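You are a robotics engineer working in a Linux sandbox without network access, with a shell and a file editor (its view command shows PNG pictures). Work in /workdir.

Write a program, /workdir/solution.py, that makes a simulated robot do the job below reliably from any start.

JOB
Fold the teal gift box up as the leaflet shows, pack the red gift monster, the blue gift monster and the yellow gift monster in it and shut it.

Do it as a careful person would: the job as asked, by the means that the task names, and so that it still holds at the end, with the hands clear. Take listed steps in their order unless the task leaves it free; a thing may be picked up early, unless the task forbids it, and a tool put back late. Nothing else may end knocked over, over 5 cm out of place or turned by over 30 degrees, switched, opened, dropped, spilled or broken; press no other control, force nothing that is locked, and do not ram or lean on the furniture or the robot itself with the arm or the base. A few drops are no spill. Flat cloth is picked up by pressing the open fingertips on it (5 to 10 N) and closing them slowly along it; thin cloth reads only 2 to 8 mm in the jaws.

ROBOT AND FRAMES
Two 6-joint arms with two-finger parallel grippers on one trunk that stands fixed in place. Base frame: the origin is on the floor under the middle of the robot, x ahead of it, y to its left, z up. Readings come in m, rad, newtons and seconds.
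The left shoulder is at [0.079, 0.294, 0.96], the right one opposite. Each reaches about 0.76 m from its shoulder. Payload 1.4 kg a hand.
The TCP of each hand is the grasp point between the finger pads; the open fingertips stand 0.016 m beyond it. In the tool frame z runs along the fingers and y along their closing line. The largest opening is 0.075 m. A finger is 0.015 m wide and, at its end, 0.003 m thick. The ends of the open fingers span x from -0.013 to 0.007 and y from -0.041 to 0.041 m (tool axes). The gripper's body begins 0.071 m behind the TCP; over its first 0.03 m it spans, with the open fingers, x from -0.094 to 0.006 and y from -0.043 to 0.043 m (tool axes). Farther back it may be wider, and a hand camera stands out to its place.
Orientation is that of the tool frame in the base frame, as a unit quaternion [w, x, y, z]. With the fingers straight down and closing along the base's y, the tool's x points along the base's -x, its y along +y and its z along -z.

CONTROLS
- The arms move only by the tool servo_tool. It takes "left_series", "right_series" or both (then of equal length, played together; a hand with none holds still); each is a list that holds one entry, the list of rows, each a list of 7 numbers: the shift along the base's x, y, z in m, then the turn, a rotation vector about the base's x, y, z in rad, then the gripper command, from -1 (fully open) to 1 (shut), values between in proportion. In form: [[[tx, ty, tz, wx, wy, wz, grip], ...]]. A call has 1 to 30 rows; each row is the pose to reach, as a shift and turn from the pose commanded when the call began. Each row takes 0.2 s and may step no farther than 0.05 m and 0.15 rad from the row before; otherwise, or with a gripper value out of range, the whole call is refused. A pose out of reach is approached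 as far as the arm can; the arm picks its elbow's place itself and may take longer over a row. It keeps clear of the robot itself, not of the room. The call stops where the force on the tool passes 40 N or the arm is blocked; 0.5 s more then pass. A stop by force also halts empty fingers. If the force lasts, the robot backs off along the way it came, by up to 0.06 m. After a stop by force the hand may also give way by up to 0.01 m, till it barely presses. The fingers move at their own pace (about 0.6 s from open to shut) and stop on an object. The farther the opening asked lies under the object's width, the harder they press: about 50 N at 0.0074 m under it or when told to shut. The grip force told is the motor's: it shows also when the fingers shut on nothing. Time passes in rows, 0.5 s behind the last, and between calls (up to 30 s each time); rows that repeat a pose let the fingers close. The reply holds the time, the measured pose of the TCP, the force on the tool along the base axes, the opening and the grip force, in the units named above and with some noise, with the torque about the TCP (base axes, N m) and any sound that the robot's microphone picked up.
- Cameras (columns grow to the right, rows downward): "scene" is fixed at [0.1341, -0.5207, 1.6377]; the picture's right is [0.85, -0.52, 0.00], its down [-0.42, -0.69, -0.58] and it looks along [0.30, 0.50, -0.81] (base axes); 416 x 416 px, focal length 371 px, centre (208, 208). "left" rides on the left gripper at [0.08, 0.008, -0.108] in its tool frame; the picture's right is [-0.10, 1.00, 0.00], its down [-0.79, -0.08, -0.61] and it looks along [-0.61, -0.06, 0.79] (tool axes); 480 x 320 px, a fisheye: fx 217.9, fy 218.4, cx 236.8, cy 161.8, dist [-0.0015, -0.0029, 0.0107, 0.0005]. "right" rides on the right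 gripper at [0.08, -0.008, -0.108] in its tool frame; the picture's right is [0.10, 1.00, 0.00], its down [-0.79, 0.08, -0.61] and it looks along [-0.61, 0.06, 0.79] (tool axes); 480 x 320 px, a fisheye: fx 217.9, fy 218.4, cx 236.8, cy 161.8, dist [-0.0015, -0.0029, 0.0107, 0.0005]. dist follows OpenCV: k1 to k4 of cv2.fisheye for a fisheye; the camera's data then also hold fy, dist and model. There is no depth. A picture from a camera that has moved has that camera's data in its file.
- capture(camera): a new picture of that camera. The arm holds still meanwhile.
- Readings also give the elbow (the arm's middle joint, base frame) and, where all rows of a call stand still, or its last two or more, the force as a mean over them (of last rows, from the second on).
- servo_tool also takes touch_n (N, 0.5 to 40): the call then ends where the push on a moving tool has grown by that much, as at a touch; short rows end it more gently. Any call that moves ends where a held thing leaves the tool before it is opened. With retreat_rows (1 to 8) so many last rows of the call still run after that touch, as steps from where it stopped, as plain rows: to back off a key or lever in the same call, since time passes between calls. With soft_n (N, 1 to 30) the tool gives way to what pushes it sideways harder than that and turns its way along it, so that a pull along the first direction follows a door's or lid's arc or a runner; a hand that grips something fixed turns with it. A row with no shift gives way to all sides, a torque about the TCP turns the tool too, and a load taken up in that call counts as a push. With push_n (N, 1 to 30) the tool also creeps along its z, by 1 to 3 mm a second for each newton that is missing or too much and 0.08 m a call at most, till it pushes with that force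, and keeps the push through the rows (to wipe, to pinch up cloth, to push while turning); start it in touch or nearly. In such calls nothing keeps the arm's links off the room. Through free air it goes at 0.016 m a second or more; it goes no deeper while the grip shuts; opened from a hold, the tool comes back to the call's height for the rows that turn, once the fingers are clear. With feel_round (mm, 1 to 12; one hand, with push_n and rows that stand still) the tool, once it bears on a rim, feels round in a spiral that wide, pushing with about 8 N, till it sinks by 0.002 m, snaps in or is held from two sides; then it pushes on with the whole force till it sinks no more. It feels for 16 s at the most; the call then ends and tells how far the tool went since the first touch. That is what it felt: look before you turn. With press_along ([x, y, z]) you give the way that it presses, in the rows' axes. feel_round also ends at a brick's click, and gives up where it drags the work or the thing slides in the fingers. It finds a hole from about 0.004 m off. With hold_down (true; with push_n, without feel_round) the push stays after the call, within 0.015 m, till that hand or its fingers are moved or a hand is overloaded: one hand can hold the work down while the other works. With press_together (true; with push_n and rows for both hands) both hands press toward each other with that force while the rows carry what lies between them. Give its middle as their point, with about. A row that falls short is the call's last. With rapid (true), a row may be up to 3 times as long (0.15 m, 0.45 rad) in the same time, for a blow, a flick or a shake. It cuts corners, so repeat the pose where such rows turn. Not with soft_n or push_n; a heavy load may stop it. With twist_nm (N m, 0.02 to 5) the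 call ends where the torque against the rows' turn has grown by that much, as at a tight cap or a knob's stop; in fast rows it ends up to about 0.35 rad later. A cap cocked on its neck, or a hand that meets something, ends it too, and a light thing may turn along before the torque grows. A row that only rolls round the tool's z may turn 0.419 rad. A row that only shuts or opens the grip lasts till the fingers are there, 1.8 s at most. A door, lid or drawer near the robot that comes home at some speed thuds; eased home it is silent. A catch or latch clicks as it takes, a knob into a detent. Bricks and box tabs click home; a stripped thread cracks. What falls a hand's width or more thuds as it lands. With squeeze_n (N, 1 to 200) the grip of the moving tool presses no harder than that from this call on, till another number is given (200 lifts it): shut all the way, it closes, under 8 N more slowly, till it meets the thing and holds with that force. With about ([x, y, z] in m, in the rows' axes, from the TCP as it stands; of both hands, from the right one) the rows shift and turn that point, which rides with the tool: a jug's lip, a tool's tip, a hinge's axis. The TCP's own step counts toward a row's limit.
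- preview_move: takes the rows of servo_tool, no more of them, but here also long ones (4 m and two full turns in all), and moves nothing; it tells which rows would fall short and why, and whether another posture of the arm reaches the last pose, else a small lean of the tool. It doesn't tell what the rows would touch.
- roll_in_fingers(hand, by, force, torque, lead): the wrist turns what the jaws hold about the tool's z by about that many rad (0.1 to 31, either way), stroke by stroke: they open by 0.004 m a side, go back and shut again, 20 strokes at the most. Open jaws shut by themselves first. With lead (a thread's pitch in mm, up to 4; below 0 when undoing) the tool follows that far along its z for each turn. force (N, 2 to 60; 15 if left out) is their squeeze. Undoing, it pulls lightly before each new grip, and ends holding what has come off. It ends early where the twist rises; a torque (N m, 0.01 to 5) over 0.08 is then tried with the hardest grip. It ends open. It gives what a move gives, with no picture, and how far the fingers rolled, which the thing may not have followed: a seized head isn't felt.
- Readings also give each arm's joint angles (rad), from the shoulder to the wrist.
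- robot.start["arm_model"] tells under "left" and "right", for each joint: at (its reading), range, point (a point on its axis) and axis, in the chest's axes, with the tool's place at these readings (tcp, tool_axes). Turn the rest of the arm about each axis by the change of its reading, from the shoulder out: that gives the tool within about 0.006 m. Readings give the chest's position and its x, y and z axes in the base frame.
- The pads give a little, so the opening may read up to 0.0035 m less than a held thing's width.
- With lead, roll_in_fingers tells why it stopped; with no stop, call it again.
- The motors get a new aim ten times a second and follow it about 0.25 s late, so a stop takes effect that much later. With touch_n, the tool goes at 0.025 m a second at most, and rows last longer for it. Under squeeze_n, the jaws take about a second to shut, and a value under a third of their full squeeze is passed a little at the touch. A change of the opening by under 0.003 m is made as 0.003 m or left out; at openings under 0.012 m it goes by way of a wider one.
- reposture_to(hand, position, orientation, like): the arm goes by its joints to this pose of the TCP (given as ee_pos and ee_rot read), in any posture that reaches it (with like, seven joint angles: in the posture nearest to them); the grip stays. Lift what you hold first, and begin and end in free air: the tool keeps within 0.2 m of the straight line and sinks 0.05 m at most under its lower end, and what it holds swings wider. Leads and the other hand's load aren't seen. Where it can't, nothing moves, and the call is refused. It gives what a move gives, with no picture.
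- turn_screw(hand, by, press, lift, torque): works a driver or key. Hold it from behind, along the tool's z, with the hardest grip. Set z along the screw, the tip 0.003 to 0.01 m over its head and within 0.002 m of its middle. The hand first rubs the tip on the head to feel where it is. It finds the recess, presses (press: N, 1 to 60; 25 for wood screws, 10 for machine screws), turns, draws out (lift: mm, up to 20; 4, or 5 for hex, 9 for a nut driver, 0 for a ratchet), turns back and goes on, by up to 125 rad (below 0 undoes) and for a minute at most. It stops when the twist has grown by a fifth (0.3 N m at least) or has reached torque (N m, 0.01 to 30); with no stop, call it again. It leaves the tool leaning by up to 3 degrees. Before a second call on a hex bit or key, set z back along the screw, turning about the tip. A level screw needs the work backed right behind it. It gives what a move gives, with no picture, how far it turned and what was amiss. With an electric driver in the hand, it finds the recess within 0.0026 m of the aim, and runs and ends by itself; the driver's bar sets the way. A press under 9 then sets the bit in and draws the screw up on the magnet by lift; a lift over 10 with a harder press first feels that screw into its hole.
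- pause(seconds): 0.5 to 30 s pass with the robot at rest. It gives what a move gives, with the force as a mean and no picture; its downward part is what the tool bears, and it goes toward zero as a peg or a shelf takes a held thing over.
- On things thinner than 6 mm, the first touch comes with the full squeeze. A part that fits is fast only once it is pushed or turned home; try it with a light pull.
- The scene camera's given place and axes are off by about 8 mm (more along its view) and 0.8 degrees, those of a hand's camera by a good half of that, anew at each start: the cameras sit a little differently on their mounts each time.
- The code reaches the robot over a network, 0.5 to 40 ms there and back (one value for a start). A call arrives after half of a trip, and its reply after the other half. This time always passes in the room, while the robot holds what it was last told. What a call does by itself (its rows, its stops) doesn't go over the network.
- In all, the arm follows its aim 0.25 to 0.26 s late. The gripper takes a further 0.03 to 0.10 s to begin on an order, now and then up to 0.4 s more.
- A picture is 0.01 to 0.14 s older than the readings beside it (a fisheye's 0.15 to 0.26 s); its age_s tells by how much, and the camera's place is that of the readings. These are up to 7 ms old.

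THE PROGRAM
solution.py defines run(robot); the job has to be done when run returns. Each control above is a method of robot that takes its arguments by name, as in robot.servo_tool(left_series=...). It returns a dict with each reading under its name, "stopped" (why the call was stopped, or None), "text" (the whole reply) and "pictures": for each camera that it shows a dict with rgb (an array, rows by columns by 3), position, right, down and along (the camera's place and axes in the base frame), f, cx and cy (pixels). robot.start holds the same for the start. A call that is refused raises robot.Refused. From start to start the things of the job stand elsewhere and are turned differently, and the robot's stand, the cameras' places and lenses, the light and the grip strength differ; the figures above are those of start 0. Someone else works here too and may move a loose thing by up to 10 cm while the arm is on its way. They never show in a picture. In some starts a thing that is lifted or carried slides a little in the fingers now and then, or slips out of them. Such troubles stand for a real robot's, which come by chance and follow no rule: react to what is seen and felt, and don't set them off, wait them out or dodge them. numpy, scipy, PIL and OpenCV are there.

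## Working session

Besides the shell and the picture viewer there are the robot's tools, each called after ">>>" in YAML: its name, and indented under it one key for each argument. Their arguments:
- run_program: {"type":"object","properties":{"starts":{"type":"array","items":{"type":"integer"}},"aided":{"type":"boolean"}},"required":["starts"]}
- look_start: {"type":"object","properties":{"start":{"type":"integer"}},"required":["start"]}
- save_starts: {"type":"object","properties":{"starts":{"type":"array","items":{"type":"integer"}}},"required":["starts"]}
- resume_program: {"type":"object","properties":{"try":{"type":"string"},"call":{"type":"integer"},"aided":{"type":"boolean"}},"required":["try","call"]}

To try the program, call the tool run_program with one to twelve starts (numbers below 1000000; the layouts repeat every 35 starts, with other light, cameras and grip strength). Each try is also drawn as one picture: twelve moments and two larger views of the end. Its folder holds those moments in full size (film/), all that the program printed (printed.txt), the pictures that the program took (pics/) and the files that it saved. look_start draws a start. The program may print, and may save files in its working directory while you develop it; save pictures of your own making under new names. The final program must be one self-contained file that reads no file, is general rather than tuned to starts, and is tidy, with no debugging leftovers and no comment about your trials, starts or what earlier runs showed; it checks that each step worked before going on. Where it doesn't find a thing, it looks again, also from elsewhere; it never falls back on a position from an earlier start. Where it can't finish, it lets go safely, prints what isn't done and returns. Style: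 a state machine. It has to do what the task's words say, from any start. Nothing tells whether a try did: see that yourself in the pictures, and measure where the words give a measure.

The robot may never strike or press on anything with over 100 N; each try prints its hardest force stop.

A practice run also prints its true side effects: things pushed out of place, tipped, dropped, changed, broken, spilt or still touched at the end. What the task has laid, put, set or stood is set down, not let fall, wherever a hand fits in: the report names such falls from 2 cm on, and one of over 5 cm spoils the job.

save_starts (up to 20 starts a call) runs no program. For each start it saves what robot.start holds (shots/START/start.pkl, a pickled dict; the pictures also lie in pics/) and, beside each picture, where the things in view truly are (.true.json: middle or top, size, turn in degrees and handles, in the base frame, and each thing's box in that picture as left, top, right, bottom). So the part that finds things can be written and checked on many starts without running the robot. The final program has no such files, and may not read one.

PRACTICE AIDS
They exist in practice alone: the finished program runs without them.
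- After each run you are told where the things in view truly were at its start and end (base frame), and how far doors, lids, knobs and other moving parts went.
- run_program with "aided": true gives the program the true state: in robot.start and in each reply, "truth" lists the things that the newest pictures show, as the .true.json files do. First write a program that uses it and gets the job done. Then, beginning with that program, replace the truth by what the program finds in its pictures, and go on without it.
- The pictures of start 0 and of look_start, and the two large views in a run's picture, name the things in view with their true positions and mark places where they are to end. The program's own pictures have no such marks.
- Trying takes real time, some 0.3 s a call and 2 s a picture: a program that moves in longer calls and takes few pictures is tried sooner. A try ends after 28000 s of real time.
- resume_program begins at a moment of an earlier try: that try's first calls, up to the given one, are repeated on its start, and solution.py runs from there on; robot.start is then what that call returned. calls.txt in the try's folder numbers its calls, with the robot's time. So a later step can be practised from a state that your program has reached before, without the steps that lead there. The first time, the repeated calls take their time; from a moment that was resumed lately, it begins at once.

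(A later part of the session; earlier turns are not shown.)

```bash
cd /workdir; sed -n 420,885p src/g_job.py
```

```text
            def grip(angle, high=0, **k):
                F = self.box.bent({side: np.interp(angle, (0, 30), (stand, 83))}).panel(ear, angle)
                return Way(F, (s * (89 + 27 + high), end * (71 + 38), MID), aim(-s * 90, pitch, roll + 90 + 90 * end), slack=slack, turn=12, **k)
            free = rest(top) + 10
            return ([grip(start, 65, gap=36), grip(start, step=15), grip(start, gap=0, stay=2)] + [grip(a) for a in np.linspace(start, top, 11)[1:]]
                    + [grip(top, stay=1), grip((top + free) / 2), grip(free), grip(free, gap=44, stay=2), grip(free, 60)])
        choice = self.first_able(ways, product([arm], (76, 68, 60) if end < 0 else (20,), (0, 12, -12), (0, 180)))
        self.ready({other: self.hover(*spot), arm: ways(*choice)[0]})
        self.expect({ear: rest(choice[1])})
        path = ways(*choice, slack=10)
        self.move({other: self.hold(*spot), arm: path[1:3]})
        self.rep(f"taken {choice[1:]}", arm)
        self.gripped(arm)
        self.move({arm: path[3:-4]})
        self.rep("turned", arm)
        self.move({arm: path[-4:]})
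        self.move({other: self.let_go(other)})

    def fold_ear(self, hand, which):
        """Sweeps an ear round and pinches it against its side, so that it springs back square."""
        arm, other = self.hands(hand)
        s, end, side, ear = arm.side, -1 if which == "front" else 1, hand + " side", f"{hand} {which} ear"
        tilt, pitch = {(-1, -1): (10, 8), (-1, 1): (15, 8 + 8 * self.lean), (1, -1): (12 + 14 * self.lean, 8), (1, 1): (22 + 6 * self.lean, 33 + 10 * self.lean)}[s, end]
        start, flank, spot = self.box.angles[side], -26 if end < 0 else 7, self.beside(arm)

        def at(angle, lean, gap, off=0, high=0, force=0, near=0, **k):
            B, F = self.box.frame, self.box.bent({side: lean}).panel(ear, angle)
            t = np.interp(angle, (25, 65, 140, 175), (38, 35, 35, 38) if end < 0 else (39, 32, 34, 38))
            gap = min(gap, t * sin(max(90, angle)) + np.interp(angle, (135, 155, 175), (32, 10, 0)))
            off = off + (end < 0) * np.interp(angle, (0, 30, 75, 120), (0, 9, 9, 0))
            p = F((s * (89 + 46), end * (71 + t), -8 * max(0, cos(angle))))
            push = force * 44 / t * F.R[:, 2] @ B.R * (angle < 100, 1, 0) - (0, 0, (pitch > 30 and 40 < angle < 140) * 0.4)
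            for slant in np.arange(min(pitch, angle / 7.5) if end < 0 else pitch, -20, -2):
                way = Way(B, B.local(p) + (s * off, -end * near, high), aim(-s * tilt, slant), gap, s, push, (flank, 0, -4), **k)
                room = way.tool()([(7, -s * gap / 2, 16), (-10, -s * gap / 2, 16)])[:, 2].min() - TABLE - high - 10
                way.at[2] -= np.clip(room, 0, np.interp(angle, (60, 105), (6 if end < 0 else 10, 0)))
                if not meets_trunk(way.tool(), 8):
                    break
            return way
        out = max(0, 14 - 58 * sin(np.clip(self.box.angles[ear], -90, 15 * (end < 0))))
        B = self.ready({other: self.hover(*spot), arm: at(0, start, 30, out, 50, near=18)})
        self.expect({ear: 92})
        self.move({other: self.hold(*spot), arm: at(0, start, 30, out, near=18, step=20, stay=1)})
        self.settle(arm, within=7)
        self.rep("beside", arm)
        lean = 75 if end < 0 else 83
        self.move({arm: [at(0, start, 30, min(out, 20), force=0.4, near=11, step=12), at(0, 89, 30, force=0.9, near=5, step=12), at(15, 89, 30, force=1.3),
                         at(30, 87, 35, force=1.4), at(45, 85, 42, force=1.4), at(60, lean + 4, 56, force=1.4)]})
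        self.rep("begun", arm)
        sweep = [at(a, lean, 70, force=1 + a / 140) for a in (75, 90, 105, 120, 135)]
        self.move({arm: sweep})
        self.rep("swept", arm)
        self.insist(arm, sweep[-1], -end * B.R[:, 1], 3)
        shut = at(175, 88 - tilt, 2, rows=2)
        self.move({arm: [at(143, lean, 45, force=2.1), at(150, lean, 30, force=2.2), at(163, 88 - tilt, 15, force=2.4), shut]}, hold=2)
        self.rep("pinched", arm)
        if not self.robot or 4 < arm.opening < 9 and abs(arm.error() @ B.R[:, 1]) < 11:
            self.tucked |= {(hand, which)}
        else:
            self.expect({ear: 30})

        def outside(x, gap, high=0, **k):
            return Way(B, (s * x, B.local(shut.at)[1], 48 + high), B.R.T @ shut.R, gap, -s, point=(flank, 0, -4), **k)
        self.move({arm: [outside(93, 20), outside(91, OPEN, rows=4, stay=1), outside(100, OPEN, 10), outside(105, OPEN, 50)]})
        self.move({other: self.let_go(other)})

    # ------------------------------------------------------------ front wall

    def take_wall(self, arm, grip):
        """Grips a standing wall from above; gives the box's frame."""
        B = self.ready({arm: grip(self.box.frame, 65, gap=36)})
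        self.move({arm: [grip(B, step=15), grip(B, gap=0, stay=2)]})
        self.rep("taken", arm)
        self.gripped(arm)
        return B

    def tip_forward(self):
        """Tips the box over its front crease, so that the front wall stays up a little."""
        L = self.left

        def grip(F, high=0, angle=0, **k):
            way = Way(F.turned(rot(x=angle), np.array([0, -74, 0])), (-55, 71, 22 + high), aim(0, 0, -90), **k)
            way.push = np.array([0, 0, -min(3.0, angle / 5)])
            return way
        self.move({self.right: self.park(self.right)})
        B = self.take_wall(L, grip)
        self.expect({"front wall": 20})
        self.move({L: [grip(B, 0, a, turn=5) for a in np.linspace(0, 54, 11)[1:]]}, laden=True)
        self.rep("tipped", L)
        self.move({L: [grip(B, 0, a) for a in np.linspace(54, 0, 8)[1:]] + [grip(B, gap=36, stay=2), grip(B, 70)]})

    def on_front(self, wall, top=0, fold=0, y=-176):
        """The place on the inner wall, in the box's axes, where the left hand works."""
        return self.box.frame.local(self.box.bent({"front wall": wall, "wall top": top, "inner wall": fold}).panel("inner wall")((-25, y, 0)))

    def roll_wall(self, holder):
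        """Stands the front wall up, first with one finger and then with the other, which goes on to roll its top inward."""
        L, R = self.arms
        start, bent_top, bent_fold = (max(0, self.box.angles[name]) for name in ("front wall", "wall top", "inner wall"))

        def lift(wall, force, gap=OPEN, off=(0, 0, 0), step=12, **k):
            at = self.on_front(wall, 2 * force, 2 * force) + (0, 0, -np.interp(wall, (20, 30), (14, 20))) + off
            return Way(self.box.frame, at, aim(15, 0, -90), gap, -1, (0, force, 0), step=step, **k)

        def over(wall, top, fold, gap, push=(0, 0), off=(0, 0, 0), step=10, **k):
            more = np.maximum(0, np.array([bent_top + min(2 * top, 22) - top, bent_fold + min(2 * fold, 12) - fold])) * (start > 35)
            wall, (top, fold) = max(wall, start), more + (top, fold)
            total = wall + top + fold
            edge = self.on_front(wall, top, fold) + (0, -5, -11)
            face = self.on_front(wall, top, fold, -166) + (0, np.interp(total, (150, 210), (-2.5, 0)), 0)
            at = edge + (face - edge) * np.clip((total - 85) / 30, 0, 1) + off
            return Way(self.box.frame, at, aim(15, 0, -90), gap, 1, rot(x=-more.sum() / 4) @ (0, *push), step=step, **k)
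        if start > 35:
            self.ready({R: self.hover(*holder), L: over(40, 0, 0, 0, off=(0, -14, 50), step=40)})
            self.move({R: self.hold(*holder), L: over(40, 0, 0, 0, off=(0, -14, -3), step=15)})
        else:
            self.ready({R: self.hover(*holder), L: lift(start, 0, off=(0, -7, 80), step=40)})
            self.move({R: self.hold(*holder), L: lift(start, 0, off=(0, -7, 0), step=15)})
            self.settle(L, within=7)
            self.rep("ready", L, R)
            self.move({L: [lift(start, 0.5, off=(0, 2, 0), stay=1), lift(30, 1), lift(40, 1.1), lift(50, 1.3), lift(60, 1.5), lift(72, 1.7, 60),
                           lift(85, 2, 45), lift(90, 3, 45, stay=1)]})
            self.rep("first", L)
            self.move({L: [lift(70, 1.2, 40), lift(55, 0.5, 40), lift(42, 0, 40, (0, -10, 0)), lift(42, 0, 40, (0, -10, 40), stay=1),
                           over(40, 0, 0, 0, off=(0, -10, 30), stay=1), over(40, 0, 0, 0, off=(0, -10, -3), step=15)]})
        self.rep("second", L)
        self.move({L: [over(41, 0, 0, 0, (0.6, 0), (0, 2, -3), stay=1), over(50, 2, 1, 0, (0.9, 0), (0, 1, -2)), over(60, 3, 2, 0, (1.2, 0)),
                       over(76, 4, 4, 15, (1.7, 0)), over(90, 8, 7, 40, (3.2, -1))]})
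        self.rep("upright", L)
        self.move({L: [over(91, 18, 13, 55, (5, -3)), over(91, 36, 12, 70, (4, -3.6)), over(91, 55, 11, 75, (2.8, -4))]})
        self.rep("up", L)
        self.move({L: [over(90, 75, 10, 75, (1.5, -4.5)), over(89, 88, 14, 75, (0.5, -6.3))]})
        self.rep("level", L)
        self.move({L: [over(85, 90, 32, 75, (-0.8, -7.2)), over(78, 90, 52, 65, (-1.5, -6.3)), over(82, 90, 60, 45, (-1, -5), rows=2)]})
        self.rep("over", L)
        if L.error()[2] < -16 or L.error() @ self.box.frame.R[:, 1] > 13:
            raise Halt("the front wall does not roll over the ears")

    def prop_wall(self, holder):
        """Stands up a front wall that is rolled already with one finger, and brings the other down on its inner wall."""
        L, R = self.arms
        start = self.box.angles["front wall"]

        def prop(wall, force=0, gap=OPEN, pitch=30, off=(0, 0, 0), down=0, **k):
            at = self.box.frame.local(self.box.panel("front wall", wall)((-25, -112, 0))) + off
            return Way(self.box.frame, at, aim(15, pitch, -90), gap, -1, (0, force, -down), **k)
        self.ready({R: self.hover(*holder), L: prop(start, off=(0, -22, 70))})
        self.move({R: self.hold(*holder), L: prop(start, off=(0, -22, 0), step=15)})
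        self.rep("ready", L, R)
        self.move({L: [prop(start, off=(0, -8, 0), step=10), prop(70, 2, step=8), prop(90, 5, step=6, stay=1), prop(90, 5, 44, rows=3)]})
        self.rep("propped", L)
        self.move({L: [prop(90, 4, 42, 0, (0, 0, -4), 3, turn=5), prop(90, 2, 42, 0, (0, 0, -18), 5, rows=3)]})
        self.rep("over", L)

    def front_wall(self):
        """The left hand rolls the front wall over the ears and pinches it; the right hand presses its tabs home."""
        L, R = self.arms
        rolled = self.box.angles["wall top"] + self.box.angles["inner wall"] > 80
        self.expect({"front wall": 90, "wall top": 82, "inner wall": 97})
        holder = (12, 46 if rolled else 36), aim(-38, 15 + 12 * self.lean, 40)
        (self.prop_wall if rolled else self.roll_wall)(holder)

        def pinch(gap, z=5, down=0, y=-70.5, pull=0, **k):
            return Way(self.box.frame, (-27, y, z), aim(19, 0, -90), gap, push=(0, -pull, -down), **k)

        for down in 3, 5, 8:
            self.move({L: [pinch(30, 5, down, -63, rows=3, stay=1), pinch(12, 5, 1, rows=2), pinch(0, rows=2)]}, hold=3)
            self.rep(f"pinched {down}", L)
            if L.opening < 9.3:
                break
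        presser = aim(-41, 2)
        self.move({R: [self.let_go(R)[0], self.hover((60, 35), holder[1]), Way(self.box.frame, (85, 10, 80), presser), Way(self.box.frame, (75, -67, 75), presser)]})
        loosen = [pinch(0, pull=1.5, rows=2), pinch(11.5, pull=1.5, rows=2, stay=2), pinch(11.5)]    # the inner wall must slide, but not spring off
        self.press_tabs(R, (65, -67), presser, {L: loosen})
        self.move({L: [pinch(40, stay=2), pinch(40, 80)], R: self.let_go(R)})

    def press_tabs(self, arm, at, R, meanwhile):
        """Presses on the inner edge of the front wall's top, and a little to either side of it, till both tabs click."""
        def tip(aside, z, down=0, **k):
            return Way(self.box.frame, (at[0], at[1] + aside, z), R, 0, push=(0, down / 20, -down), **k)
        for aside in 0, 5, -5:
            self.move({arm: tip(aside, 64, step=8, stay=1)})
            self.settle(arm, within=2.5, tries=3)
            self.rep("above", arm)
            self.move({arm: tip(aside, 53, 7, step=6, rows=2)}, hold=1)
            for down in 9, 15:
                self.move({arm: tip(aside, 53, down, rows=2, stay=2)} | meanwhile)
                self.rep(f"press {down}", arm, *meanwhile)
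                self.latched = self.clicks > 1 or not self.robot
                if self.latched:
                    break
            self.move({arm: [tip(aside, 53, 3, rows=3), tip(aside, 53, rows=2)]})
            if self.latched:
                break

    def seat(self):
        """Presses home a front wall that is folded but has not clicked."""
        L = self.left
        self.move({self.right: self.park(self.right)})
        self.ready({L: Way(self.box.frame, (-20, -66, 100), aim(15), 0)})
        self.expect({"front wall": 90, "wall top": 82, "inner wall": 97})
        self.press_tabs(L, (-20, -66), aim(15), {})
        self.move({L: self.let_go(L)})

    # ------------------------------------------------------------ wings, back wall and flap

    def raise_wing(self, hand):
        """The other hand tips the box, so that this one can take the wing by its edge and bend it up."""
        arm, other = self.hands(hand)
        s, name, tip, first, top = arm.side, hand + " lid wing", 14, 30, 92
        slant, B = 23 + 9 * s + 14 * self.lean, self.box.frame

        def grip(F, high=0, **k):
            return Way(F, (-s * 89.5, 15, 26 + high), aim(0, (10 + 20 * self.lean) * (s < 0)), **k)

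        def tipped(angle):
            return B.turned(rot(x=angle), np.array([0, -74, 0]))

        def edge(tip, angle, r=22, **k):
            return Way(crease(tipped(tip), name, s), swung(s, angle, r), aim(-s * (90 - angle), slant), **k)

        def under(out, low, **k):
            return Way(crease(tipped(tip), name, s), (s * out, 0, -low), aim(-s * (90 - first), slant), OPEN, -s, **k)
        self.move({arm: edge(tip, 55, 150, gap=60)})
        B = self.take_wall(other, grip)
        self.expect({name: rest(top)})
        self.move({other: grip(tipped(tip), step=10, stay=1)}, laden=True)
        self.rep("tipped", other)
        self.move({arm: [under(75, 26, stay=1), under(22, 32, step=15, stay=1), edge(tip, first, gap=0, finger=-s, rows=5, stay=2)]})
        self.rep("edge", arm)
        self.gripped(arm)
        path = [(tip * max(0, 1 - (a - first) / 48), a) for a in np.linspace(first, top, 8)[1:]]
        self.move({arm: [edge(*p, turn=12) for p in path], other: [grip(tipped(p[0])) for p in path]})
        self.rep("up", arm, other)
        free = 71
        self.move({arm: [edge(0, a) for a in np.linspace(top, free + 5, 4)[1:]] + [edge(0, free, gap=60, rows=3, stay=1), edge(0, free, 80)]})
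        self.move({other: [grip(B, gap=36, stay=2), grip(B, 60)]})

    def press_wing(self, hand):
        """Presses a wing flat onto the lid, so that it springs back square."""
        arm, other = self.hands(hand)
        s, name, r = arm.side, hand + " lid wing", 33
        start, spot = self.box.angles[name], ((-s * 25 + 40 * self.lean * (s < 0), 195), aim(s * (26 - 4 * s + 12 * self.lean * (s < 0)), 12 - 4 * s + 16 * self.lean))

        def at(angle, r=r, off=0, force=0, **k):
            push = force * np.array([-s * sin(angle), 0, cos(angle)]) - (0, 0, force / 4)
            return Way(crease(self.box.frame, name, s), swung(s, angle, r, off), aim(-s * np.interp(angle, (60, 120), (48, 38)), 15 + 5 * s + 15 * self.lean), 30, -s, push, **k)
        self.ready({other: self.hover(*spot), arm: at(start, 80, 10)})
        self.expect({name: 94})
        self.move({other: self.hold(*spot, 8), arm: at(start, r + 5, 6, step=15)})
        self.rep("ready", arm)
        self.move({arm: [at(a, force=min(4.5 + (a - 60) / 50, 0.14 * (a - start))) for a in np.linspace(start, 135, 10)]})
        self.rep("135", arm)
        self.move({arm: [at(150, force=6.5), at(165, force=7.5), at(174, force=10, rows=3)]}, hold=1)
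        self.rep("top", arm)
        self.move({arm: [at(a, force=max(0, a - 100) / 14) for a in np.linspace(165, 90, 7)] + [at(80, 90, 10)]})
        self.move({other: self.let_go(other)})

    def back_wall(self):
        """The left hand rolls the box over onto its back wall."""
        L, R = self.arms

        def grip(F, high=0, angle=0, **k):
            way = Way(F.turned(rot(x=-angle), np.array([0, 74, 0])), (0, -70, 24 + high), aim(0, 38, 0, -90), **k)
            way.push = np.array([0, 0, -min(2.5, angle / 10)])
            return way
        self.move({R: self.park(R)})
        B = self.take_wall(L, grip)
        self.expect({"back wall": 30})
        self.move({L: [grip(B, 0, a) for a in np.linspace(0, 90, 15)[1:]]}, hold=1, laden=True)
        self.rep("rolled", L)
        self.move({L: [grip(B, 0, a) for a in np.linspace(90, 0, 13)[1:]] + [grip(B, gap=40, stay=2), grip(B, 110)]})

    def lid_flap(self):
        """The left hand takes the flap from the side and bends it in, holding the lid back meanwhile."""
        L, top = self.left, 120
        wall, lid, start = (self.box.angles[name] for name in ("back wall", "lid", "lid flap"))

        def edge(angle, back=0, r=22, along=-10, **k):
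            hinge = crease(self.box.bent({"back wall": wall + back * (25 - wall), "lid": lid - back * lid}).panel("lid"), "lid flap", -1)
            return Way(hinge, np.add(swung(-1, angle, r), (0, along, 0)), aim(90 - angle, 35), turn=12, **k)

        def aloft(*at):
            return Way(self.box.frame, np.add(at, (-40, 0, 50)) if lid > 15 else at, aim(40, 30, 0, -90), OPEN)
        self.ready({L: [aloft(-85, 150, 220), edge(start + 10, 0, 30, -120)]})
        self.expect({"lid flap": rest(top), "lid": lid, "back wall": wall})
        self.move({L: edge(start + 8, step=20, stay=1)})
        self.rep("around", L)
        self.move({L: edge(start + 5, gap=0, rows=4, stay=2)})
        self.rep("edge", L)
        self.gripped(L)
        self.move({L: [edge(start + 5 + (top - start - 5) * k, k) for k in np.linspace(0, 1, 15)[1:]]}, hold=1)
        self.rep("flap in", L)
        free, back = rest(top) + 11, 0.4 * (lid > 15)
        self.move({L: [edge(top + (free - top) * k, 1 - (1 - back) * k) for k in np.linspace(0, 1, 6)[1:]]
                   + [edge(free, back, gap=60, rows=3, stay=1), edge(free, back, 70, -30), aloft(-100, 240, 210)]})

    # ------------------------------------------------------------ packing and shutting

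    def find(self, colour):
        """Looks for a monster: where it was last seen, then on the tray and round it."""
        R, tray = self.right, np.r_[self.table.tray[:2], TABLE]
        targets = [self.monsters.pop(colour, tray), tray, self.box.frame.p, *(tray + (x, y, 0) for y in (100, -80, 300) for x in (-110, 110))]
        for target, view in product(targets, ((0, 8, 0, 230), (-20, 20, 50, 230))):
            with suppress(Halt):
                self.move({R: self.gaze(R, target, *view)})
                self.spot_monsters(self.capture(R))
            if colour in self.monsters:
                return self.monsters[colour]
        raise Halt(f"the {colour} monster is not to be seen")

    def pack(self, colour):
        """The right hand carries a monster into the box, which the left hand's camera watches."""
        L, R = self.arms
        others = np.array([at for name, at in self.monsters.items() if name != colour] + [(0, 0, 0)])
        spot = max(SPOTS, key=lambda spot: min(44, norm((self.box.frame(spot) - others)[:, :2]).min()))

        def take(high, yaw, lean, **k):
            return Way(WORLD, at + (0, 0, 3 + high), aim(0, lean, 0, yaw), point=(-3, 0, 6), margin=-100, **k)

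        def put(high, lean, **k):
            return Way(self.box.frame, spot + (0, 0, 21 + high), aim(0, max(lean, 15 + 24 * self.lean), 0, -12), point=(-3, 0, 6), **k)

        def ways(arm, yaw, lean):
            return [take(75, yaw, lean, gap=wide, slack=2), take(0, yaw, lean, slack=2), take(80, yaw, lean), put(80, lean), put(0, lean, slack=2)]

        def bother(yaw, lean):
            """How near the open fingers would be to other things, and how far the hand would turn and lean."""
            fingers = on_table(*at[:2], yaw)(list(product((wide / 2 + 6, -wide / 2 - 6), (0, 30), [0])))[:, None]
            room = min(norm((fingers - self.box.rim())[..., :2]).min(), norm((fingers - others)[..., :2]).min() - 24)
            askew = abs(wrap(4 * (yaw - self.table.tray[2]))) / 3 + 20 * abs(cos(yaw - self.table.tray[2]))
            return 10 * max(0, 12 - room) + abs(wrap(yaw - radial + 90)) + askew + abs(lean - 27) + 300 * meets_trunk(take(0, yaw, lean, gap=wide).tool(), 12)

        def aimed(at):
            """Where to grip a monster that shows here, and how wide to open; in the box the fingers must pass the walls."""
            x, y, z = self.box.frame.local(at)
            return (self.box.frame((np.clip(x, -42, 42), np.clip(y, -38, 40), z)), 56) if abs(x) < 85 and abs(y) < 70 else (at, OPEN)

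        def holding():
            return 8 < R.opening < 52
        self.move({L: self.gaze(L, self.box.frame((0, 40, 20)), 45, 10, far=250)})
        if not self.robot:
            self.packed, self.monsters = self.packed | {colour}, self.monsters | {colour: self.box.frame(spot)}
            return self.move({R: [put(80, 25), put(0, 25, slack=2), put(80, 25)]})
        at, wide = aimed(self.find(colour))
        if colour in self.packed:
            return None
        radial = np.degrees(np.arctan2(*(at[:2] - R.shoulder)[::-1]))
        grips = sorted(product(self.table.tray[2] + np.arange(0, 360, 22.5), (25, 35, 15, 45, 5, -10, -25)), key=lambda grip: bother(*grip))
        _, yaw, lean = self.first_able(ways, ((R, *grip) for grip in grips[3 * max(0, self.tries["pack", colour] - 2):]))
        self.expect()
        self.move({R: take(75, yaw, lean, gap=OPEN)})
        seen = self.monsters.pop(colour)
        self.spot_monsters(self.capture(R))
        if colour not in self.monsters or norm(self.monsters[colour] - seen) > 20:
            raise Halt(f"the {colour} monster is not where it was")
        at, wide = aimed(self.monsters.pop(colour))
        self.move({R: take(45 if wide < OPEN else 30, yaw, lean, gap=wide, stay=1)})
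        self.settle(R)
        self.move({R: [take(0, yaw, lean, step=10), take(0, yaw, lean, gap=0, stay=6)]}, squeeze_n=LIGHT_SQUEEZE)
        self.rep(f"taken {yaw - self.table.tray[2]:.0f} {lean}", R)
        try:
            self.move({R: [take(80, yaw, lean, step=25, slack=30), put(80, lean)] * holding()}, hold=2)
            self.rep("carried", R)
            if not holding():
                raise Halt(f"the {colour} monster is not in the hand")
            if not self.locate(self.capture(L)):
                raise Halt("the box cannot be made out")
            self.move({R: [put(80, lean), put(42, lean, step=20, stay=1)]})
            self.settle(R)
        except Halt:
            if holding():
                R.relax()
                self.move({R: [take(80, yaw, lean, slack=30, escape=True), take(0, yaw, lean, step=12, stay=1, escape=True)]})
            raise
        self.move({R: [put(0, lean, step=10, stay=1)]})
        self.rep("put", R)
        self.move({R: put(0, lean, gap=56, stay=4)})
        self.rep("open", R)
        self.move({R: put(90, lean, step=25, slack=30)}, squeeze_n=FULL_SQUEEZE)

    def on_lid(self, wall, lid, d=122, off=0, force=0, drag=0, **k):
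        """The left fingertips on the outside of the lid, d from its crease."""
        B, F = self.box.frame, self.box.bent({"back wall": wall, "lid": lid}).panel("lid")
        R = aim(np.interp(wall + lid, (40, 90, 160), (82, 60, 35)), np.interp(wall + lid, (40, 120), (38, 20)), 0, -90)
        return Way(B, B.local(F((0, 123 + d, -off))), R, 0, push=B.R.T @ F.R @ (0, -drag, force), **k)

    def astride(self, lid, force, ahead=0, gap=70, **k):
        """The left hand's front fingertip on the lid, and the other behind the back wall."""
        B, F = self.box.frame, self.box.bent({"back wall": 90, "lid": lid}).panel("lid")
        tilt = np.interp(lid, (0, 35, 50, 60, 70, 80, 90), (60, 43, 43, 42, 38, 33, 25))
        R = aim(tilt, np.interp(lid, (0, 30), (27, 20)), 0, -90)
        return Way(B, B.local(F((0, 177, 0))), R, gap, -1, B.R.T @ F.R @ (0, 0, force) - (0, ahead, 0), **k)

    def lower_lid(self, force):
        """The left hand stands the back wall up and leans the lid over the box, which the right hand holds down."""
        L, R = self.arms
        wall, lid = self.box.angles["back wall"], max(0, self.box.angles["lid"])

        def weigh(back=0, high=0, force=0, **k):
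            return Way(self.box.frame, (82, -20 - back, 51 + high), aim(-66, 5, 0, -90), 0, push=(-force / 7, 0, -force), margin=-26, **k)

        def shifted(way, *by):
            way.at = way.at + self.box.frame.R @ by
            return way

        def fresh():
            """Shut fingers raise a lid that is still straight by its far end, and open as they bend it."""
            rise = [(wall + (90 - wall) * k, lid, np.interp(k, (0, 0.4, 1), (118, 100, 56)), 0.9 * k + 1.3 * k * k) for k in np.linspace(0, 1, 9)]
            return [[shifted(self.on_lid(wall, lid, 118, 20), -30, 36, np.interp(wall + lid, (30, 90), (110, 30)))],
                    [shifted(self.on_lid(wall, lid, 118, 20, stay=2), -30, 36, 0), self.on_lid(wall, lid, 118, 20, step=20)],
                    [self.on_lid(*at, force=f, drag=0.8 * f) for *at, f in rise],
                    [self.astride(lid + 5 + (30 - lid) * k, 3.5, gap=70 * k) for k in np.linspace(0.15, 1, 7)] + [self.astride(47, 3.2, rows=2)]]

        def creased():
            """Open fingers come from behind at a lid that has been bent before."""
            back = 70 + 49 * cos(wall) + (80 - 49 * sin(wall)) * cos(wall + lid) / sin(wall + lid)
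            return [[shifted(self.astride(55, 0), 0, max(back, 20) + np.interp(wall + lid, (50, 100), (110, 40)), 95)],
                    [shifted(self.astride(55, 0, step=20, stay=1), 0, max(back, 20), 0)],
                    [shifted(self.astride(55, 0.8 * force * k, np.sin(np.pi * k)), 0, max(back, 20) * (1 - k), 0) for k in np.linspace(0.1, 1, 10)]]
        paths = creased if lid > 12 else fresh
        self.ready({L: paths()[0], R: weigh(0, 60)})
        self.expect({"back wall": 88, "lid": 95, "lid flap": 85})
        self.move({L: paths()[1], R: [weigh(0, 20, stay=1), weigh(step=8), weigh(force=11, rows=3)]})
        self.rep("ready", L, R)
        for path in paths()[2:]:
            self.move({L: path})
            self.rep("leaning", L, R)
        self.move({R: [weigh(rows=3), weigh(15, 6, step=10), weigh(100, 15)]})
        self.rep("free", L, R)

    def shut(self):
        """The right hand bends the lid's flap in behind the front wall, and the left hand presses the lid down."""
        L, R = self.arms
        start, press = self.box.angles["lid flap"], self.astride
        firm = np.interp(self.box.angles["lid"], (25, 50), (3, 1.9))    # a lid that has been shut before gives more easily
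        self.lower_lid(firm)
        B = self.box.frame

        def steer(flap, force=0, lid=62, off=0, high=0, **k):
            edge = B.local(self.box.bent({"back wall": 90, "lid": lid}).panel("lid flap", flap)((0, 301, 0)))
            return Way(B, edge + (5, -off, high), aim(-np.interp(flap, (70, 118), (10, 26)), 15, 0, -90), 0, push=(0, force, 0), point=(0, 5, 3), **k)
        self.move({R: steer(start, off=35, stay=1), L: press(59, firm, rows=3)})
        self.rep("before", L, R)
        bend = [steer(start + (118 - start) * k, 6.5 * k, 62 + 3 * k) for k in np.linspace(0, 1, 7)]
        self.move({R: [steer(start, off=10, step=13)] + bend, L: [press(59, firm, rows=3)] + [press(59 + 3 * k, firm, 4.5 * k) for k in np.linspace(0, 1, 7)]}, hold=1)
        self.rep("bent", L, R)
        self.insist(R, bend[-1], B.R[:, 1], -5)
        self.move({R: steer(118, 5.5, 66, rows=3), L: press(72, 10, 3, rows=3)})
        self.rep("near", L, R)
        self.move({R: steer(118, 4, 65, off=4, high=2, rows=3), L: press(80, 15, 2, rows=3)}, hold=1)
        self.rep("in", L, R)
        self.move({R: [steer(118, 2, 65, off=14, high=14, rows=3), steer(118, 0, 65, off=55, high=30, rows=3)], L: [press(84, 14, 1, rows=3), press(88, 10, rows=3)]})
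        self.rep("off", L, R)
        self.move({L: press(90, 12, rows=2)}, hold=1)
        self.rep("pressed", L)
        self.move({L: [press(90, 0, rows=3), Way(B, (0, 80, 150), aim(25, 20, 0, -90), OPEN)]})

    def press_lid(self):
        """Presses down a lid that is in but not home."""
        L = self.left
        self.move({self.right: self.park(self.right)})
        self.ready({L: self.astride(50, 0)})
        self.expect({"back wall": 88, "lid": 95})
        self.move({L: [self.astride(75, 2, step=8), self.astride(92, 14, rows=3, stay=2), self.astride(92, 0, rows=3),
                       Way(self.box.frame, (0, 80, 150), aim(25, 20, 0, -90), OPEN)]})
```

```bash
cd /workdir; cat src/a_geom.py src/b_arm.py
```

```text
"""Folds the teal gift box from its flat blank, packs the three gift monsters in it and shuts it.

It folds the sides, ears, front wall, lid wings, back wall and flap; then come the monsters and the lid.
Between steps a model of the box is fitted to the hand cameras' pictures. Its folds tell whether the last step
worked and which comes next, and its place whether the box must first be moved to where the arms reach well.
"""
import re
from collections import Counter
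from contextlib import suppress
from copy import copy
from itertools import accumulate, product

import cv2
import numpy as np
from scipy.ndimage import map_coordinates
from scipy.spatial import cKDTree
from scipy.spatial.transform import Rotation
from scipy.stats import theilslopes

# Lengths are in millimetres, angles in degrees and forces in newtons unless said otherwise.
TABLE = 740.0
EYE = np.eye(3)


class Halt(Exception):
    """A step cannot be carried on."""


def sin(a):
    return np.sin(np.radians(a))


def cos(a):
    return np.cos(np.radians(a))


def wrap(a):
    return (a + 180) % 360 - 180


def norm(v):
    return np.linalg.norm(v, axis=-1)


def unit(v):
    return v / (norm(v)[..., None] + 1e-12)


def dot(a, b):
    return (a * b).sum(-1)


def expr(w):
    """Rotation matrix of a rotation vector in radians."""
    return cv2.Rodrigues(np.asarray(w, float))[0]


def logr(R):
    return Rotation.from_matrix(R).as_rotvec()


def rot(x=0.0, y=0.0, z=0.0):
    return expr(np.radians([x, y, z]))


def aim(tilt=0.0, pitch=0.0, roll=0.0, yaw=0.0):
    """Tool orientation in the box's axes. At zero the fingers point down and close along x, with the
    camera to the front; tilt swings them toward +x, pitch toward +y, roll turns the camera toward +x."""
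    return rot(z=yaw) @ rot(y=-tilt) @ rot(x=pitch) @ rot(z=90 + roll) @ np.diag([-1.0, 1.0, -1.0])


class Frame:
    """A rigid frame."""

    def __init__(self, R=EYE, p=(0, 0, 0)):
        self.R, self.p = np.array(R, float), np.array(p, float)

    def __call__(self, points):
        return self.p + np.asarray(points, float) @ self.R.T

    def local(self, points):
        return (np.asarray(points, float) - self.p) @ self.R

    def sub(self, R=EYE, at=(0, 0, 0)):
        return Frame(self.R @ R, self(at))

    def turned(self, R, about):
        return self.sub(R, about - R @ about)

    def __matmul__(self, other):
        return self.sub(other.R, other.p)

    def inverse(self):
        return Frame(self.R.T, -self.p @ self.R)

    def nudged(self, twist):
        """Shifted and turned (radians) along its own axes."""
        return self.sub(expr(twist[3:]), twist[:3])

    def twist_to(self, other):
        return np.r_[self.local(other.p), logr(self.R.T @ other.R)]


WORLD = Frame()


def on_table(x, y, yaw):
    return Frame(rot(z=yaw), (x, y, TABLE))


def placed(places, local):
    """Places on the table (x, y, yaw), from those given relative to other places."""
    (x, y, yaw), (u, v, turn) = np.moveaxis(places, -1, 0), np.moveaxis(local, -1, 0)
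    return np.stack([x + cos(yaw) * u - sin(yaw) * v, y + sin(yaw) * u + cos(yaw) * v, yaw + turn], -1)


# ---------------------------------------------------------------- arms

JOINTS = [0, 1, 3, 4, 5, 6]
STIFFNESS = np.array([80, 80, 80, 10, 10, 10]) * 1e3    # N mm per radian
OPEN = 75.0
ELBOW_BENT = 0.4    # radians; a straighter elbow gains no reach
JOINT_ROOM = np.array([0.04, 0.04, 0.24, 0.04, 0.04, 0.04])    # radians that planned poses keep from the joints' ends
MAX_LEAD = 100.0    # a command much farther from the tool than this counts as blocked
PALM = np.array([*product((7, -44, -94), (-45, 45), (-71, -90))])
WRIST = np.array([*product((-75, -13), (-31, 31), (-130, -190)), *product([96], (-18, 18), (-102, -128))])
FINGER = np.array([(0, 2, 16), (7, 11, -20), (-42, 11, -20), (7, 17, -41), (-68, 11, -41), (7, 22, -62), (-44, 16, -62), (-94, 10, -62), (7, 0, -62)])


def hand_parts(gap):
    """Points on the parts of a hand, in its own frame."""
    return [WRIST, PALM] + [(FINGER + (0, gap / 2, 0)) * (1, s, 1) for s in (-1, 1)]


def meets_trunk(tool, margin=0):
    """Whether the hand would meet the robot's trunk or a shoulder."""
    x, y, z = tool([(80, 0, -115), (0, 0, 0), (-20, 35, -90), (-20, -35, -90), (-80, 27, -65), (-80, -27, -65), (-44, 0, -170)]).T
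    return np.any((x < 196 + margin) & (z < 878 + margin) | (norm(np.c_[x, abs(y), z] - (80, 303, 960)) < 95))


class Chain:
    """Kinematics of one arm; joint angles are in radians."""

    def __init__(self, model, chest):
        self.points = (np.array(model["point"])[JOINTS] + chest) * 1000
        axes = np.array(model["axis"])[JOINTS]
        self.axes = axes / norm(axes)[:, None]
        self.zero = np.array(model["at"])[JOINTS]
        self.low, self.high = np.array(model["range"])[JOINTS].T
        self.low[2] = ELBOW_BENT
        self.tool = Frame(expr(logr(np.array(model["tool_axes"]).T)), (np.array(model["tcp"]) + chest) * 1000)

    def links(self, q):
        """The tool's frame, and each joint's place and axis."""
        R, t, points, axes = EYE, np.zeros(3), np.empty((6, 3)), np.empty((6, 3))
        for i in range(6):
            points[i], axes[i] = R @ self.points[i] + t, R @ self.axes[i]
            R = R @ expr(self.axes[i] * (q[i] - self.zero[i]))
            t = points[i] - R @ self.points[i]
        return Frame(R @ self.tool.R, R @ self.tool.p + t), points, axes

    def pose(self, q):
        return self.links(q)[0]

    def jacobian(self, q, point=(0, 0, 0)):
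        tool, points, axes = self.links(q)
        return np.cross(axes, tool(point) - points).T

    def solve(self, goal, q, point=(0, 0, 0)):
        """Joint angles that bring this point of the tool to its goal, the tool leaning where it must.
        With them come the distance and the angle (degrees) that are left."""
        low, high, target = self.low + JOINT_ROOM, self.high - 0.04, goal(point)
        for i in range(80):
            tool, points, axes = self.links(q)
            weight = 200 if i < 20 else 25
            e = np.r_[target - tool(point), weight * logr(goal.R @ tool.R.T)]
            J = np.vstack([np.cross(axes, tool(point) - points).T, weight * axes.T])
            pull = J.T @ e
            J = J * ~((q <= low) & (pull < 0) | (q >= high) & (pull > 0))
            dq = np.linalg.solve(J.T @ J + (1 + 0.05 * e @ e + 30 * norm(e[:3])) * np.eye(6), J.T @ e)
            if e @ e < 1e-4 or i > 20 and np.abs(dq).max() < 1e-4:
                break
            q = np.clip(q + dq * min(1, 0.4 / np.abs(dq).max()), low, high)
        return q, norm(e[:3]), np.degrees(norm(e[3:]) / weight)


class Way:
    """A way-point: a point of the hand goes to `at` in `frame`, with the tool turned as R and pushing with `push`.
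    `finger` picks that point: the middle of the tips (0), the tip on the tool's +y (1) or -y (-1) side.
    An `escape` may begin too near other things."""

    def __init__(self, frame, at, R, gap=None, finger=0, push=(0, 0, 0), point=(0, 0, 16), step=40, turn=8, rows=1, stay=0, slack=10, margin=0, escape=False):
        self.at, self.R, self.push = frame(at), frame.R @ R, frame.R @ np.array(push, float)
        self.gap, self.finger, self.point, self.margin, self.escape = gap, finger, np.array(point, float), margin, escape
        self.step, self.turn, self.rows, self.stay, self.slack = step, np.radians(turn), rows, stay, slack

    def offset(self, gap):
        return self.point + (0, self.finger * gap / 2, 0)

    def tool(self):
        return Frame(self.R, self.at - self.R @ self.offset(self.gap or 0))


class Arm:
    """One arm: its calibration, and commands that allow for its soft, rubbing joints."""

    def __init__(self, name, start):
        self.name, self.side = name, -1 if name == "left" else 1
        self.chain = Chain(start["arm_model"][name], start["chest position"])
        self.shoulder = self.chain.points[0, :2]
        self.offset, self.reach = np.zeros(6), np.array([0, 0, -4.0])
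        self.q, self.table, self.most_lead = self.chain.zero, None, MAX_LEAD
        self.read(start)
        self.gap, self.sent, self.sent_q = self.opening, self.told, self.q
        self.relax()

    def read(self, reply):
        w, x, y, z = reply[self.name + "_ee_rot"]
        self.told = Frame(Rotation.from_quat([x, y, z, w]).as_matrix(), np.array(reply[self.name + "_ee_pos"]) * 1000)
        self.before, self.q = self.q, np.array(reply[self.name + "_joint angles"])[JOINTS]
        self.opening = reply[self.name + "_opening"] * 1000

    def relax(self):
        """Give up the goal and any push; the next move begins where the tool is."""
        self.goal, self.push = self.q.copy(), np.zeros(3)
        self.sense, self.trim, self.load = np.zeros(6), np.zeros(6), np.zeros(6)

    def pose(self, q=None):
        """Where the tool truly is at these joint readings."""
        return self.chain.pose((self.q if q is None else q) + self.offset).sub(at=self.reach)

    def solve(self, frame, q, point=(0, 0, 16)):
        q, miss, lean = self.chain.solve(frame.sub(at=-self.reach), q + self.offset, point + self.reach)
        return q - self.offset, miss, lean

    def friction(self, q):
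        """How far each joint trails its command, in radians."""
        tool, points, _ = self.chain.links(q)
        centres = np.array([points[2], points[3], points[4], points[5] + 50 * tool.R[:, 2]])
        weight = (norm((centres - points[0])[:, :2]) - 20) @ [7.4, 7.4, 8.8, 6.9]
        return np.array([0.004, 3e-6 * weight, 0.019, 0.019, 0.015, 0.014])

    def plan(self, ways):
        """Rows of (joint angles, push, push's joint lead, gap) through the way-points."""
        q, push, gap, rows = self.goal, self.push, self.gap, []
        tool = self.pose(q)
        for way in ways:
            start, turn = tool(way.offset(gap)), logr(way.R @ tool.R.T)
            last_gap = gap if way.gap is None else way.gap
            n = int(max(way.rows, np.ceil(norm(way.at - start) / way.step), np.ceil(norm(turn) / way.turn)))
            for k in np.arange(1, n + 1) / n:
                R, g, f = expr(turn * k) @ tool.R, gap + (last_gap - gap) * k, push + (way.push - push) * k
                target = Frame(R, start + (way.at - start) * k - R @ way.offset(g))
                q, miss, lean = self.solve(target, q, way.offset(g))
                if miss > 2 or lean > (way.slack if k == 1 else 30):
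                    raise Halt(f"the {self.name} hand cannot reach {target.p.round()}")
                load = self.chain.jacobian(q, way.offset(g) + self.reach).T @ f / STIFFNESS
                load *= min(1, self.most_lead * np.interp(q[2], (0.66, 0.84), (0.72, 1)) / max(norm(self.chain.jacobian(q) @ load), 1))
                share = next((share for share in (1, 0.8, 0.6) if way.escape or not meets_trunk(self.chain.pose(q + share * load))), None)
                if share is None:
                    raise Halt(f"the {self.name} hand would meet the trunk at {target.p.round()}")
                hand, margin = self.pose(q)(np.vstack(hand_parts(g))), way.margin if k == 1 else min(0, way.margin)
                if self.table and not way.escape and self.table.in_the_way(hand, self.chain.links(q)[1], margin):
                    raise Halt(f"the {self.name} arm would come too near something at {target.p.round()}")
                load = share * load
                rows.append((q, f, load, g))
            rows += rows[-1:] * way.stay
            tool, push, gap = self.pose(q), way.push, last_gap
        return rows

    def can(self, ways):
        try:
            return bool(self.plan(ways))
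        except Halt:
            return False

    def command(self, q, push, load, gap):
        change = q - self.goal
        self.sense = np.clip(self.sense + change / 0.003, -1, 1)
        self.trim = self.trim * np.exp(-np.abs(change) / 0.15)
        self.goal, self.push, self.load, self.gap = q, push, load, gap
        return self.lead(q)

    def lead(self, q):
        return np.clip(q + self.sense * self.friction(q) + self.trim + self.load, self.chain.low + 0.025, self.chain.high - 0.025)

    def force(self, lag):
        """The push of the fingertips that this lag of the joints amounts to."""
        weights = 1 / self.friction(self.q).clip(0.008)
        J = (self.chain.jacobian(self.q, (0, 0, 16)) / STIFFNESS * weights).T
        return np.linalg.lstsq(J, lag * weights, rcond=None)[0]

    def observe(self, limit):
        """Take what the joints trail by, beyond their friction, into the next commands."""
        lag, rub, moved = self.sent_q - self.q - self.load, self.friction(self.q), self.q - self.before
        self.trim = np.where(np.abs(moved) > 0.002, lag - np.sign(moved) * rub, np.clip(self.trim, lag - rub, lag + rub))
        self.trim *= min(1, limit / max(norm(self.force(self.trim)), 0.01))

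    def follow(self, q, push, load, gap):
        self.goal, self.push, self.load, self.gap = q, push, load, gap
        self.sense = np.clip((q - self.q) / 0.003, -1, 1)
        return self.lead(q)

    def error(self):
        return self.pose(self.goal).p - self.pose().p


class Rig:
    """Both arms, moved together."""

    def __init__(self, robot):
        self.robot, self.reply, self.clicks, self.astray = robot, robot.start, 0, False
        self.arms = self.left, self.right = Arm("left", robot.start), Arm("right", robot.start)

    def twin(self):
        """A copy that only plans its moves."""
        twin = copy(self)
        twin.robot, twin.arms = None, (copy(self.left), copy(self.right))
        twin.left, twin.right = twin.arms
        return twin

    def plans(self, paths):
        """The arms' rows, of one length."""
        plans = {arm: arm.plan(ways if isinstance(ways, list) else [ways]) or [(arm.goal, arm.push, arm.load, arm.gap)]
                 for arm, ways in paths.items()}
        return [{arm: plan[min(i, len(plan) - 1)] for arm, plan in plans.items()} for i in range(max(map(len, plans.values()), default=0))]

    def move(self, paths, hold=0, laden=False, **options):
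        """Go through the way-points at one go."""
        steps = self.plans(paths)
        self.play([{arm: (arm.command(*row), row[3]) for arm, row in step.items()} for step in steps + steps[-1:] * hold], laden, **options)

    def track(self, paths, limit=5):
        """Go row by row, and make up for whatever holds the hands back, up to `limit` newtons."""
        for step in self.plans(paths):
            for arm in step:
                arm.observe(limit)
            self.play([{arm: (arm.follow(*row), row[3]) for arm, row in step.items()}])

    def settle(self, *arms, within=1.5, tries=2, limit=2):
        """Takes out what the hands are off by in free air."""
        for _ in range(tries):
            off = {arm: [] for arm in arms if norm(arm.error()) > within}
            if off:
                self.track(off, limit)

    def play(self, steps, laden=False, **options):
        """Send rows of joint angles and gaps. It is no matter if a row falls slightly short, nor, unless `laden`,
        if something leaves the jaws."""
        if steps and not self.robot:
            for arm in steps[-1]:
                arm.q, arm.opening = arm.goal, max(arm.gap, 2)
        held = {arm: (arm.sent_q, arm.gap) for arm in self.arms}
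        while steps and self.robot:
            steps = self.in_short_rows(steps)
            stop = self.send(steps[:30], options)
            if not stop:
                steps = steps[30:]
                continue
            short = re.search(r"short by (\S+) m and (\S+) rad", stop)
            slight = short and float(short[1]) < 0.016 and float(short[2]) < 0.1
            if not slight and (laden or "left the tool" not in stop):
                raise Halt(f"the move was cut short ({stop})")
            row = int(re.search(r"row (\d+)", stop)[1])
            steps = [held | step for step in (steps[row:] or steps[row - 2:row - 1] if slight else steps[max(1, row - 1):])]

    @staticmethod
    def in_short_rows(steps):
        rows, last = [], {arm: (arm.sent_q, arm.sent) for arm in steps[0]}
        for step in steps:
            for n in range(1, 60):
                parts = {arm: np.linspace(last[arm][0], q, n + 1)[1:] for arm, (q, _) in step.items()}
                poses = {arm: [last[arm][1]] + [arm.chain.pose(q) for q in part] for arm, part in parts.items()}
                if all(norm(a.p - b.p) < 48 and norm(logr(a.R @ b.R.T)) < 0.146 for p in poses.values() for a, b in zip(p, p[1:])):
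                    break
            rows += [{arm: (parts[arm][i], step[arm][1]) for arm in step} for i in range(n)]
            last = {arm: (parts[arm][-1], poses[arm][-1]) for arm in step}
        return rows

    def send(self, rows, options):
        """One call of the robot; tells why it was stopped or fell short, if it did."""
        def entry(arm, q, gap):
            pose = arm.chain.pose(q)
            return [*((pose.p - arm.sent.p) / 1000).tolist(), *logr(pose.R @ arm.sent.R.T).tolist(), float(np.clip(1 - 2 * gap / OPEN, -1, 1))]
        self.take(self.robot.servo_tool(**{arm.name + "_series": [[entry(arm, *row[arm]) for row in rows]] for arm in rows[0]}, **options))
        for arm, (q, _) in rows[-1].items():
            arm.sent_q, arm.sent = q, arm.chain.pose(q)
        short = {arm: f"{key}: {how}" for arm in self.arms for key, how in self.reply.items() if key.startswith(arm.name + " hand")}
        for arm in self.arms if self.reply["stopped"] else short:
            if f"({arm.name} hand): the arm was blocked" in str(self.reply["stopped"]):
                arm.most_lead = max(70, arm.most_lead - 15)
            arm.sent_q, arm.sent, self.astray = arm.q.copy(), arm.told, True
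        return self.reply["stopped"] or ", ".join(short.values())

    def take(self, reply):
        self.reply = reply
        self.clicks += str(reply.get("heard", "")).count("click")
        for arm in self.arms:
            arm.read(reply)

    def resync(self):
        """After a cut-short move the pose that the robot is holding is only roughly known. This sets it anew, in free air."""
        with suppress(self.robot.Refused):
            for arm in self.arms if self.astray else ():
                q, pose = arm.q, arm.chain.pose(arm.q)
                x, y, z, w = Rotation.from_matrix(pose.R).as_quat().tolist()
                self.take(self.robot.reposture_to(hand=arm.name, position=(pose.p / 1000).tolist(), orientation=[w, x, y, z], like=np.insert(q, 2, 0).tolist()))
                arm.sent_q, arm.sent = q, pose
                arm.relax()
            self.astray = False
```

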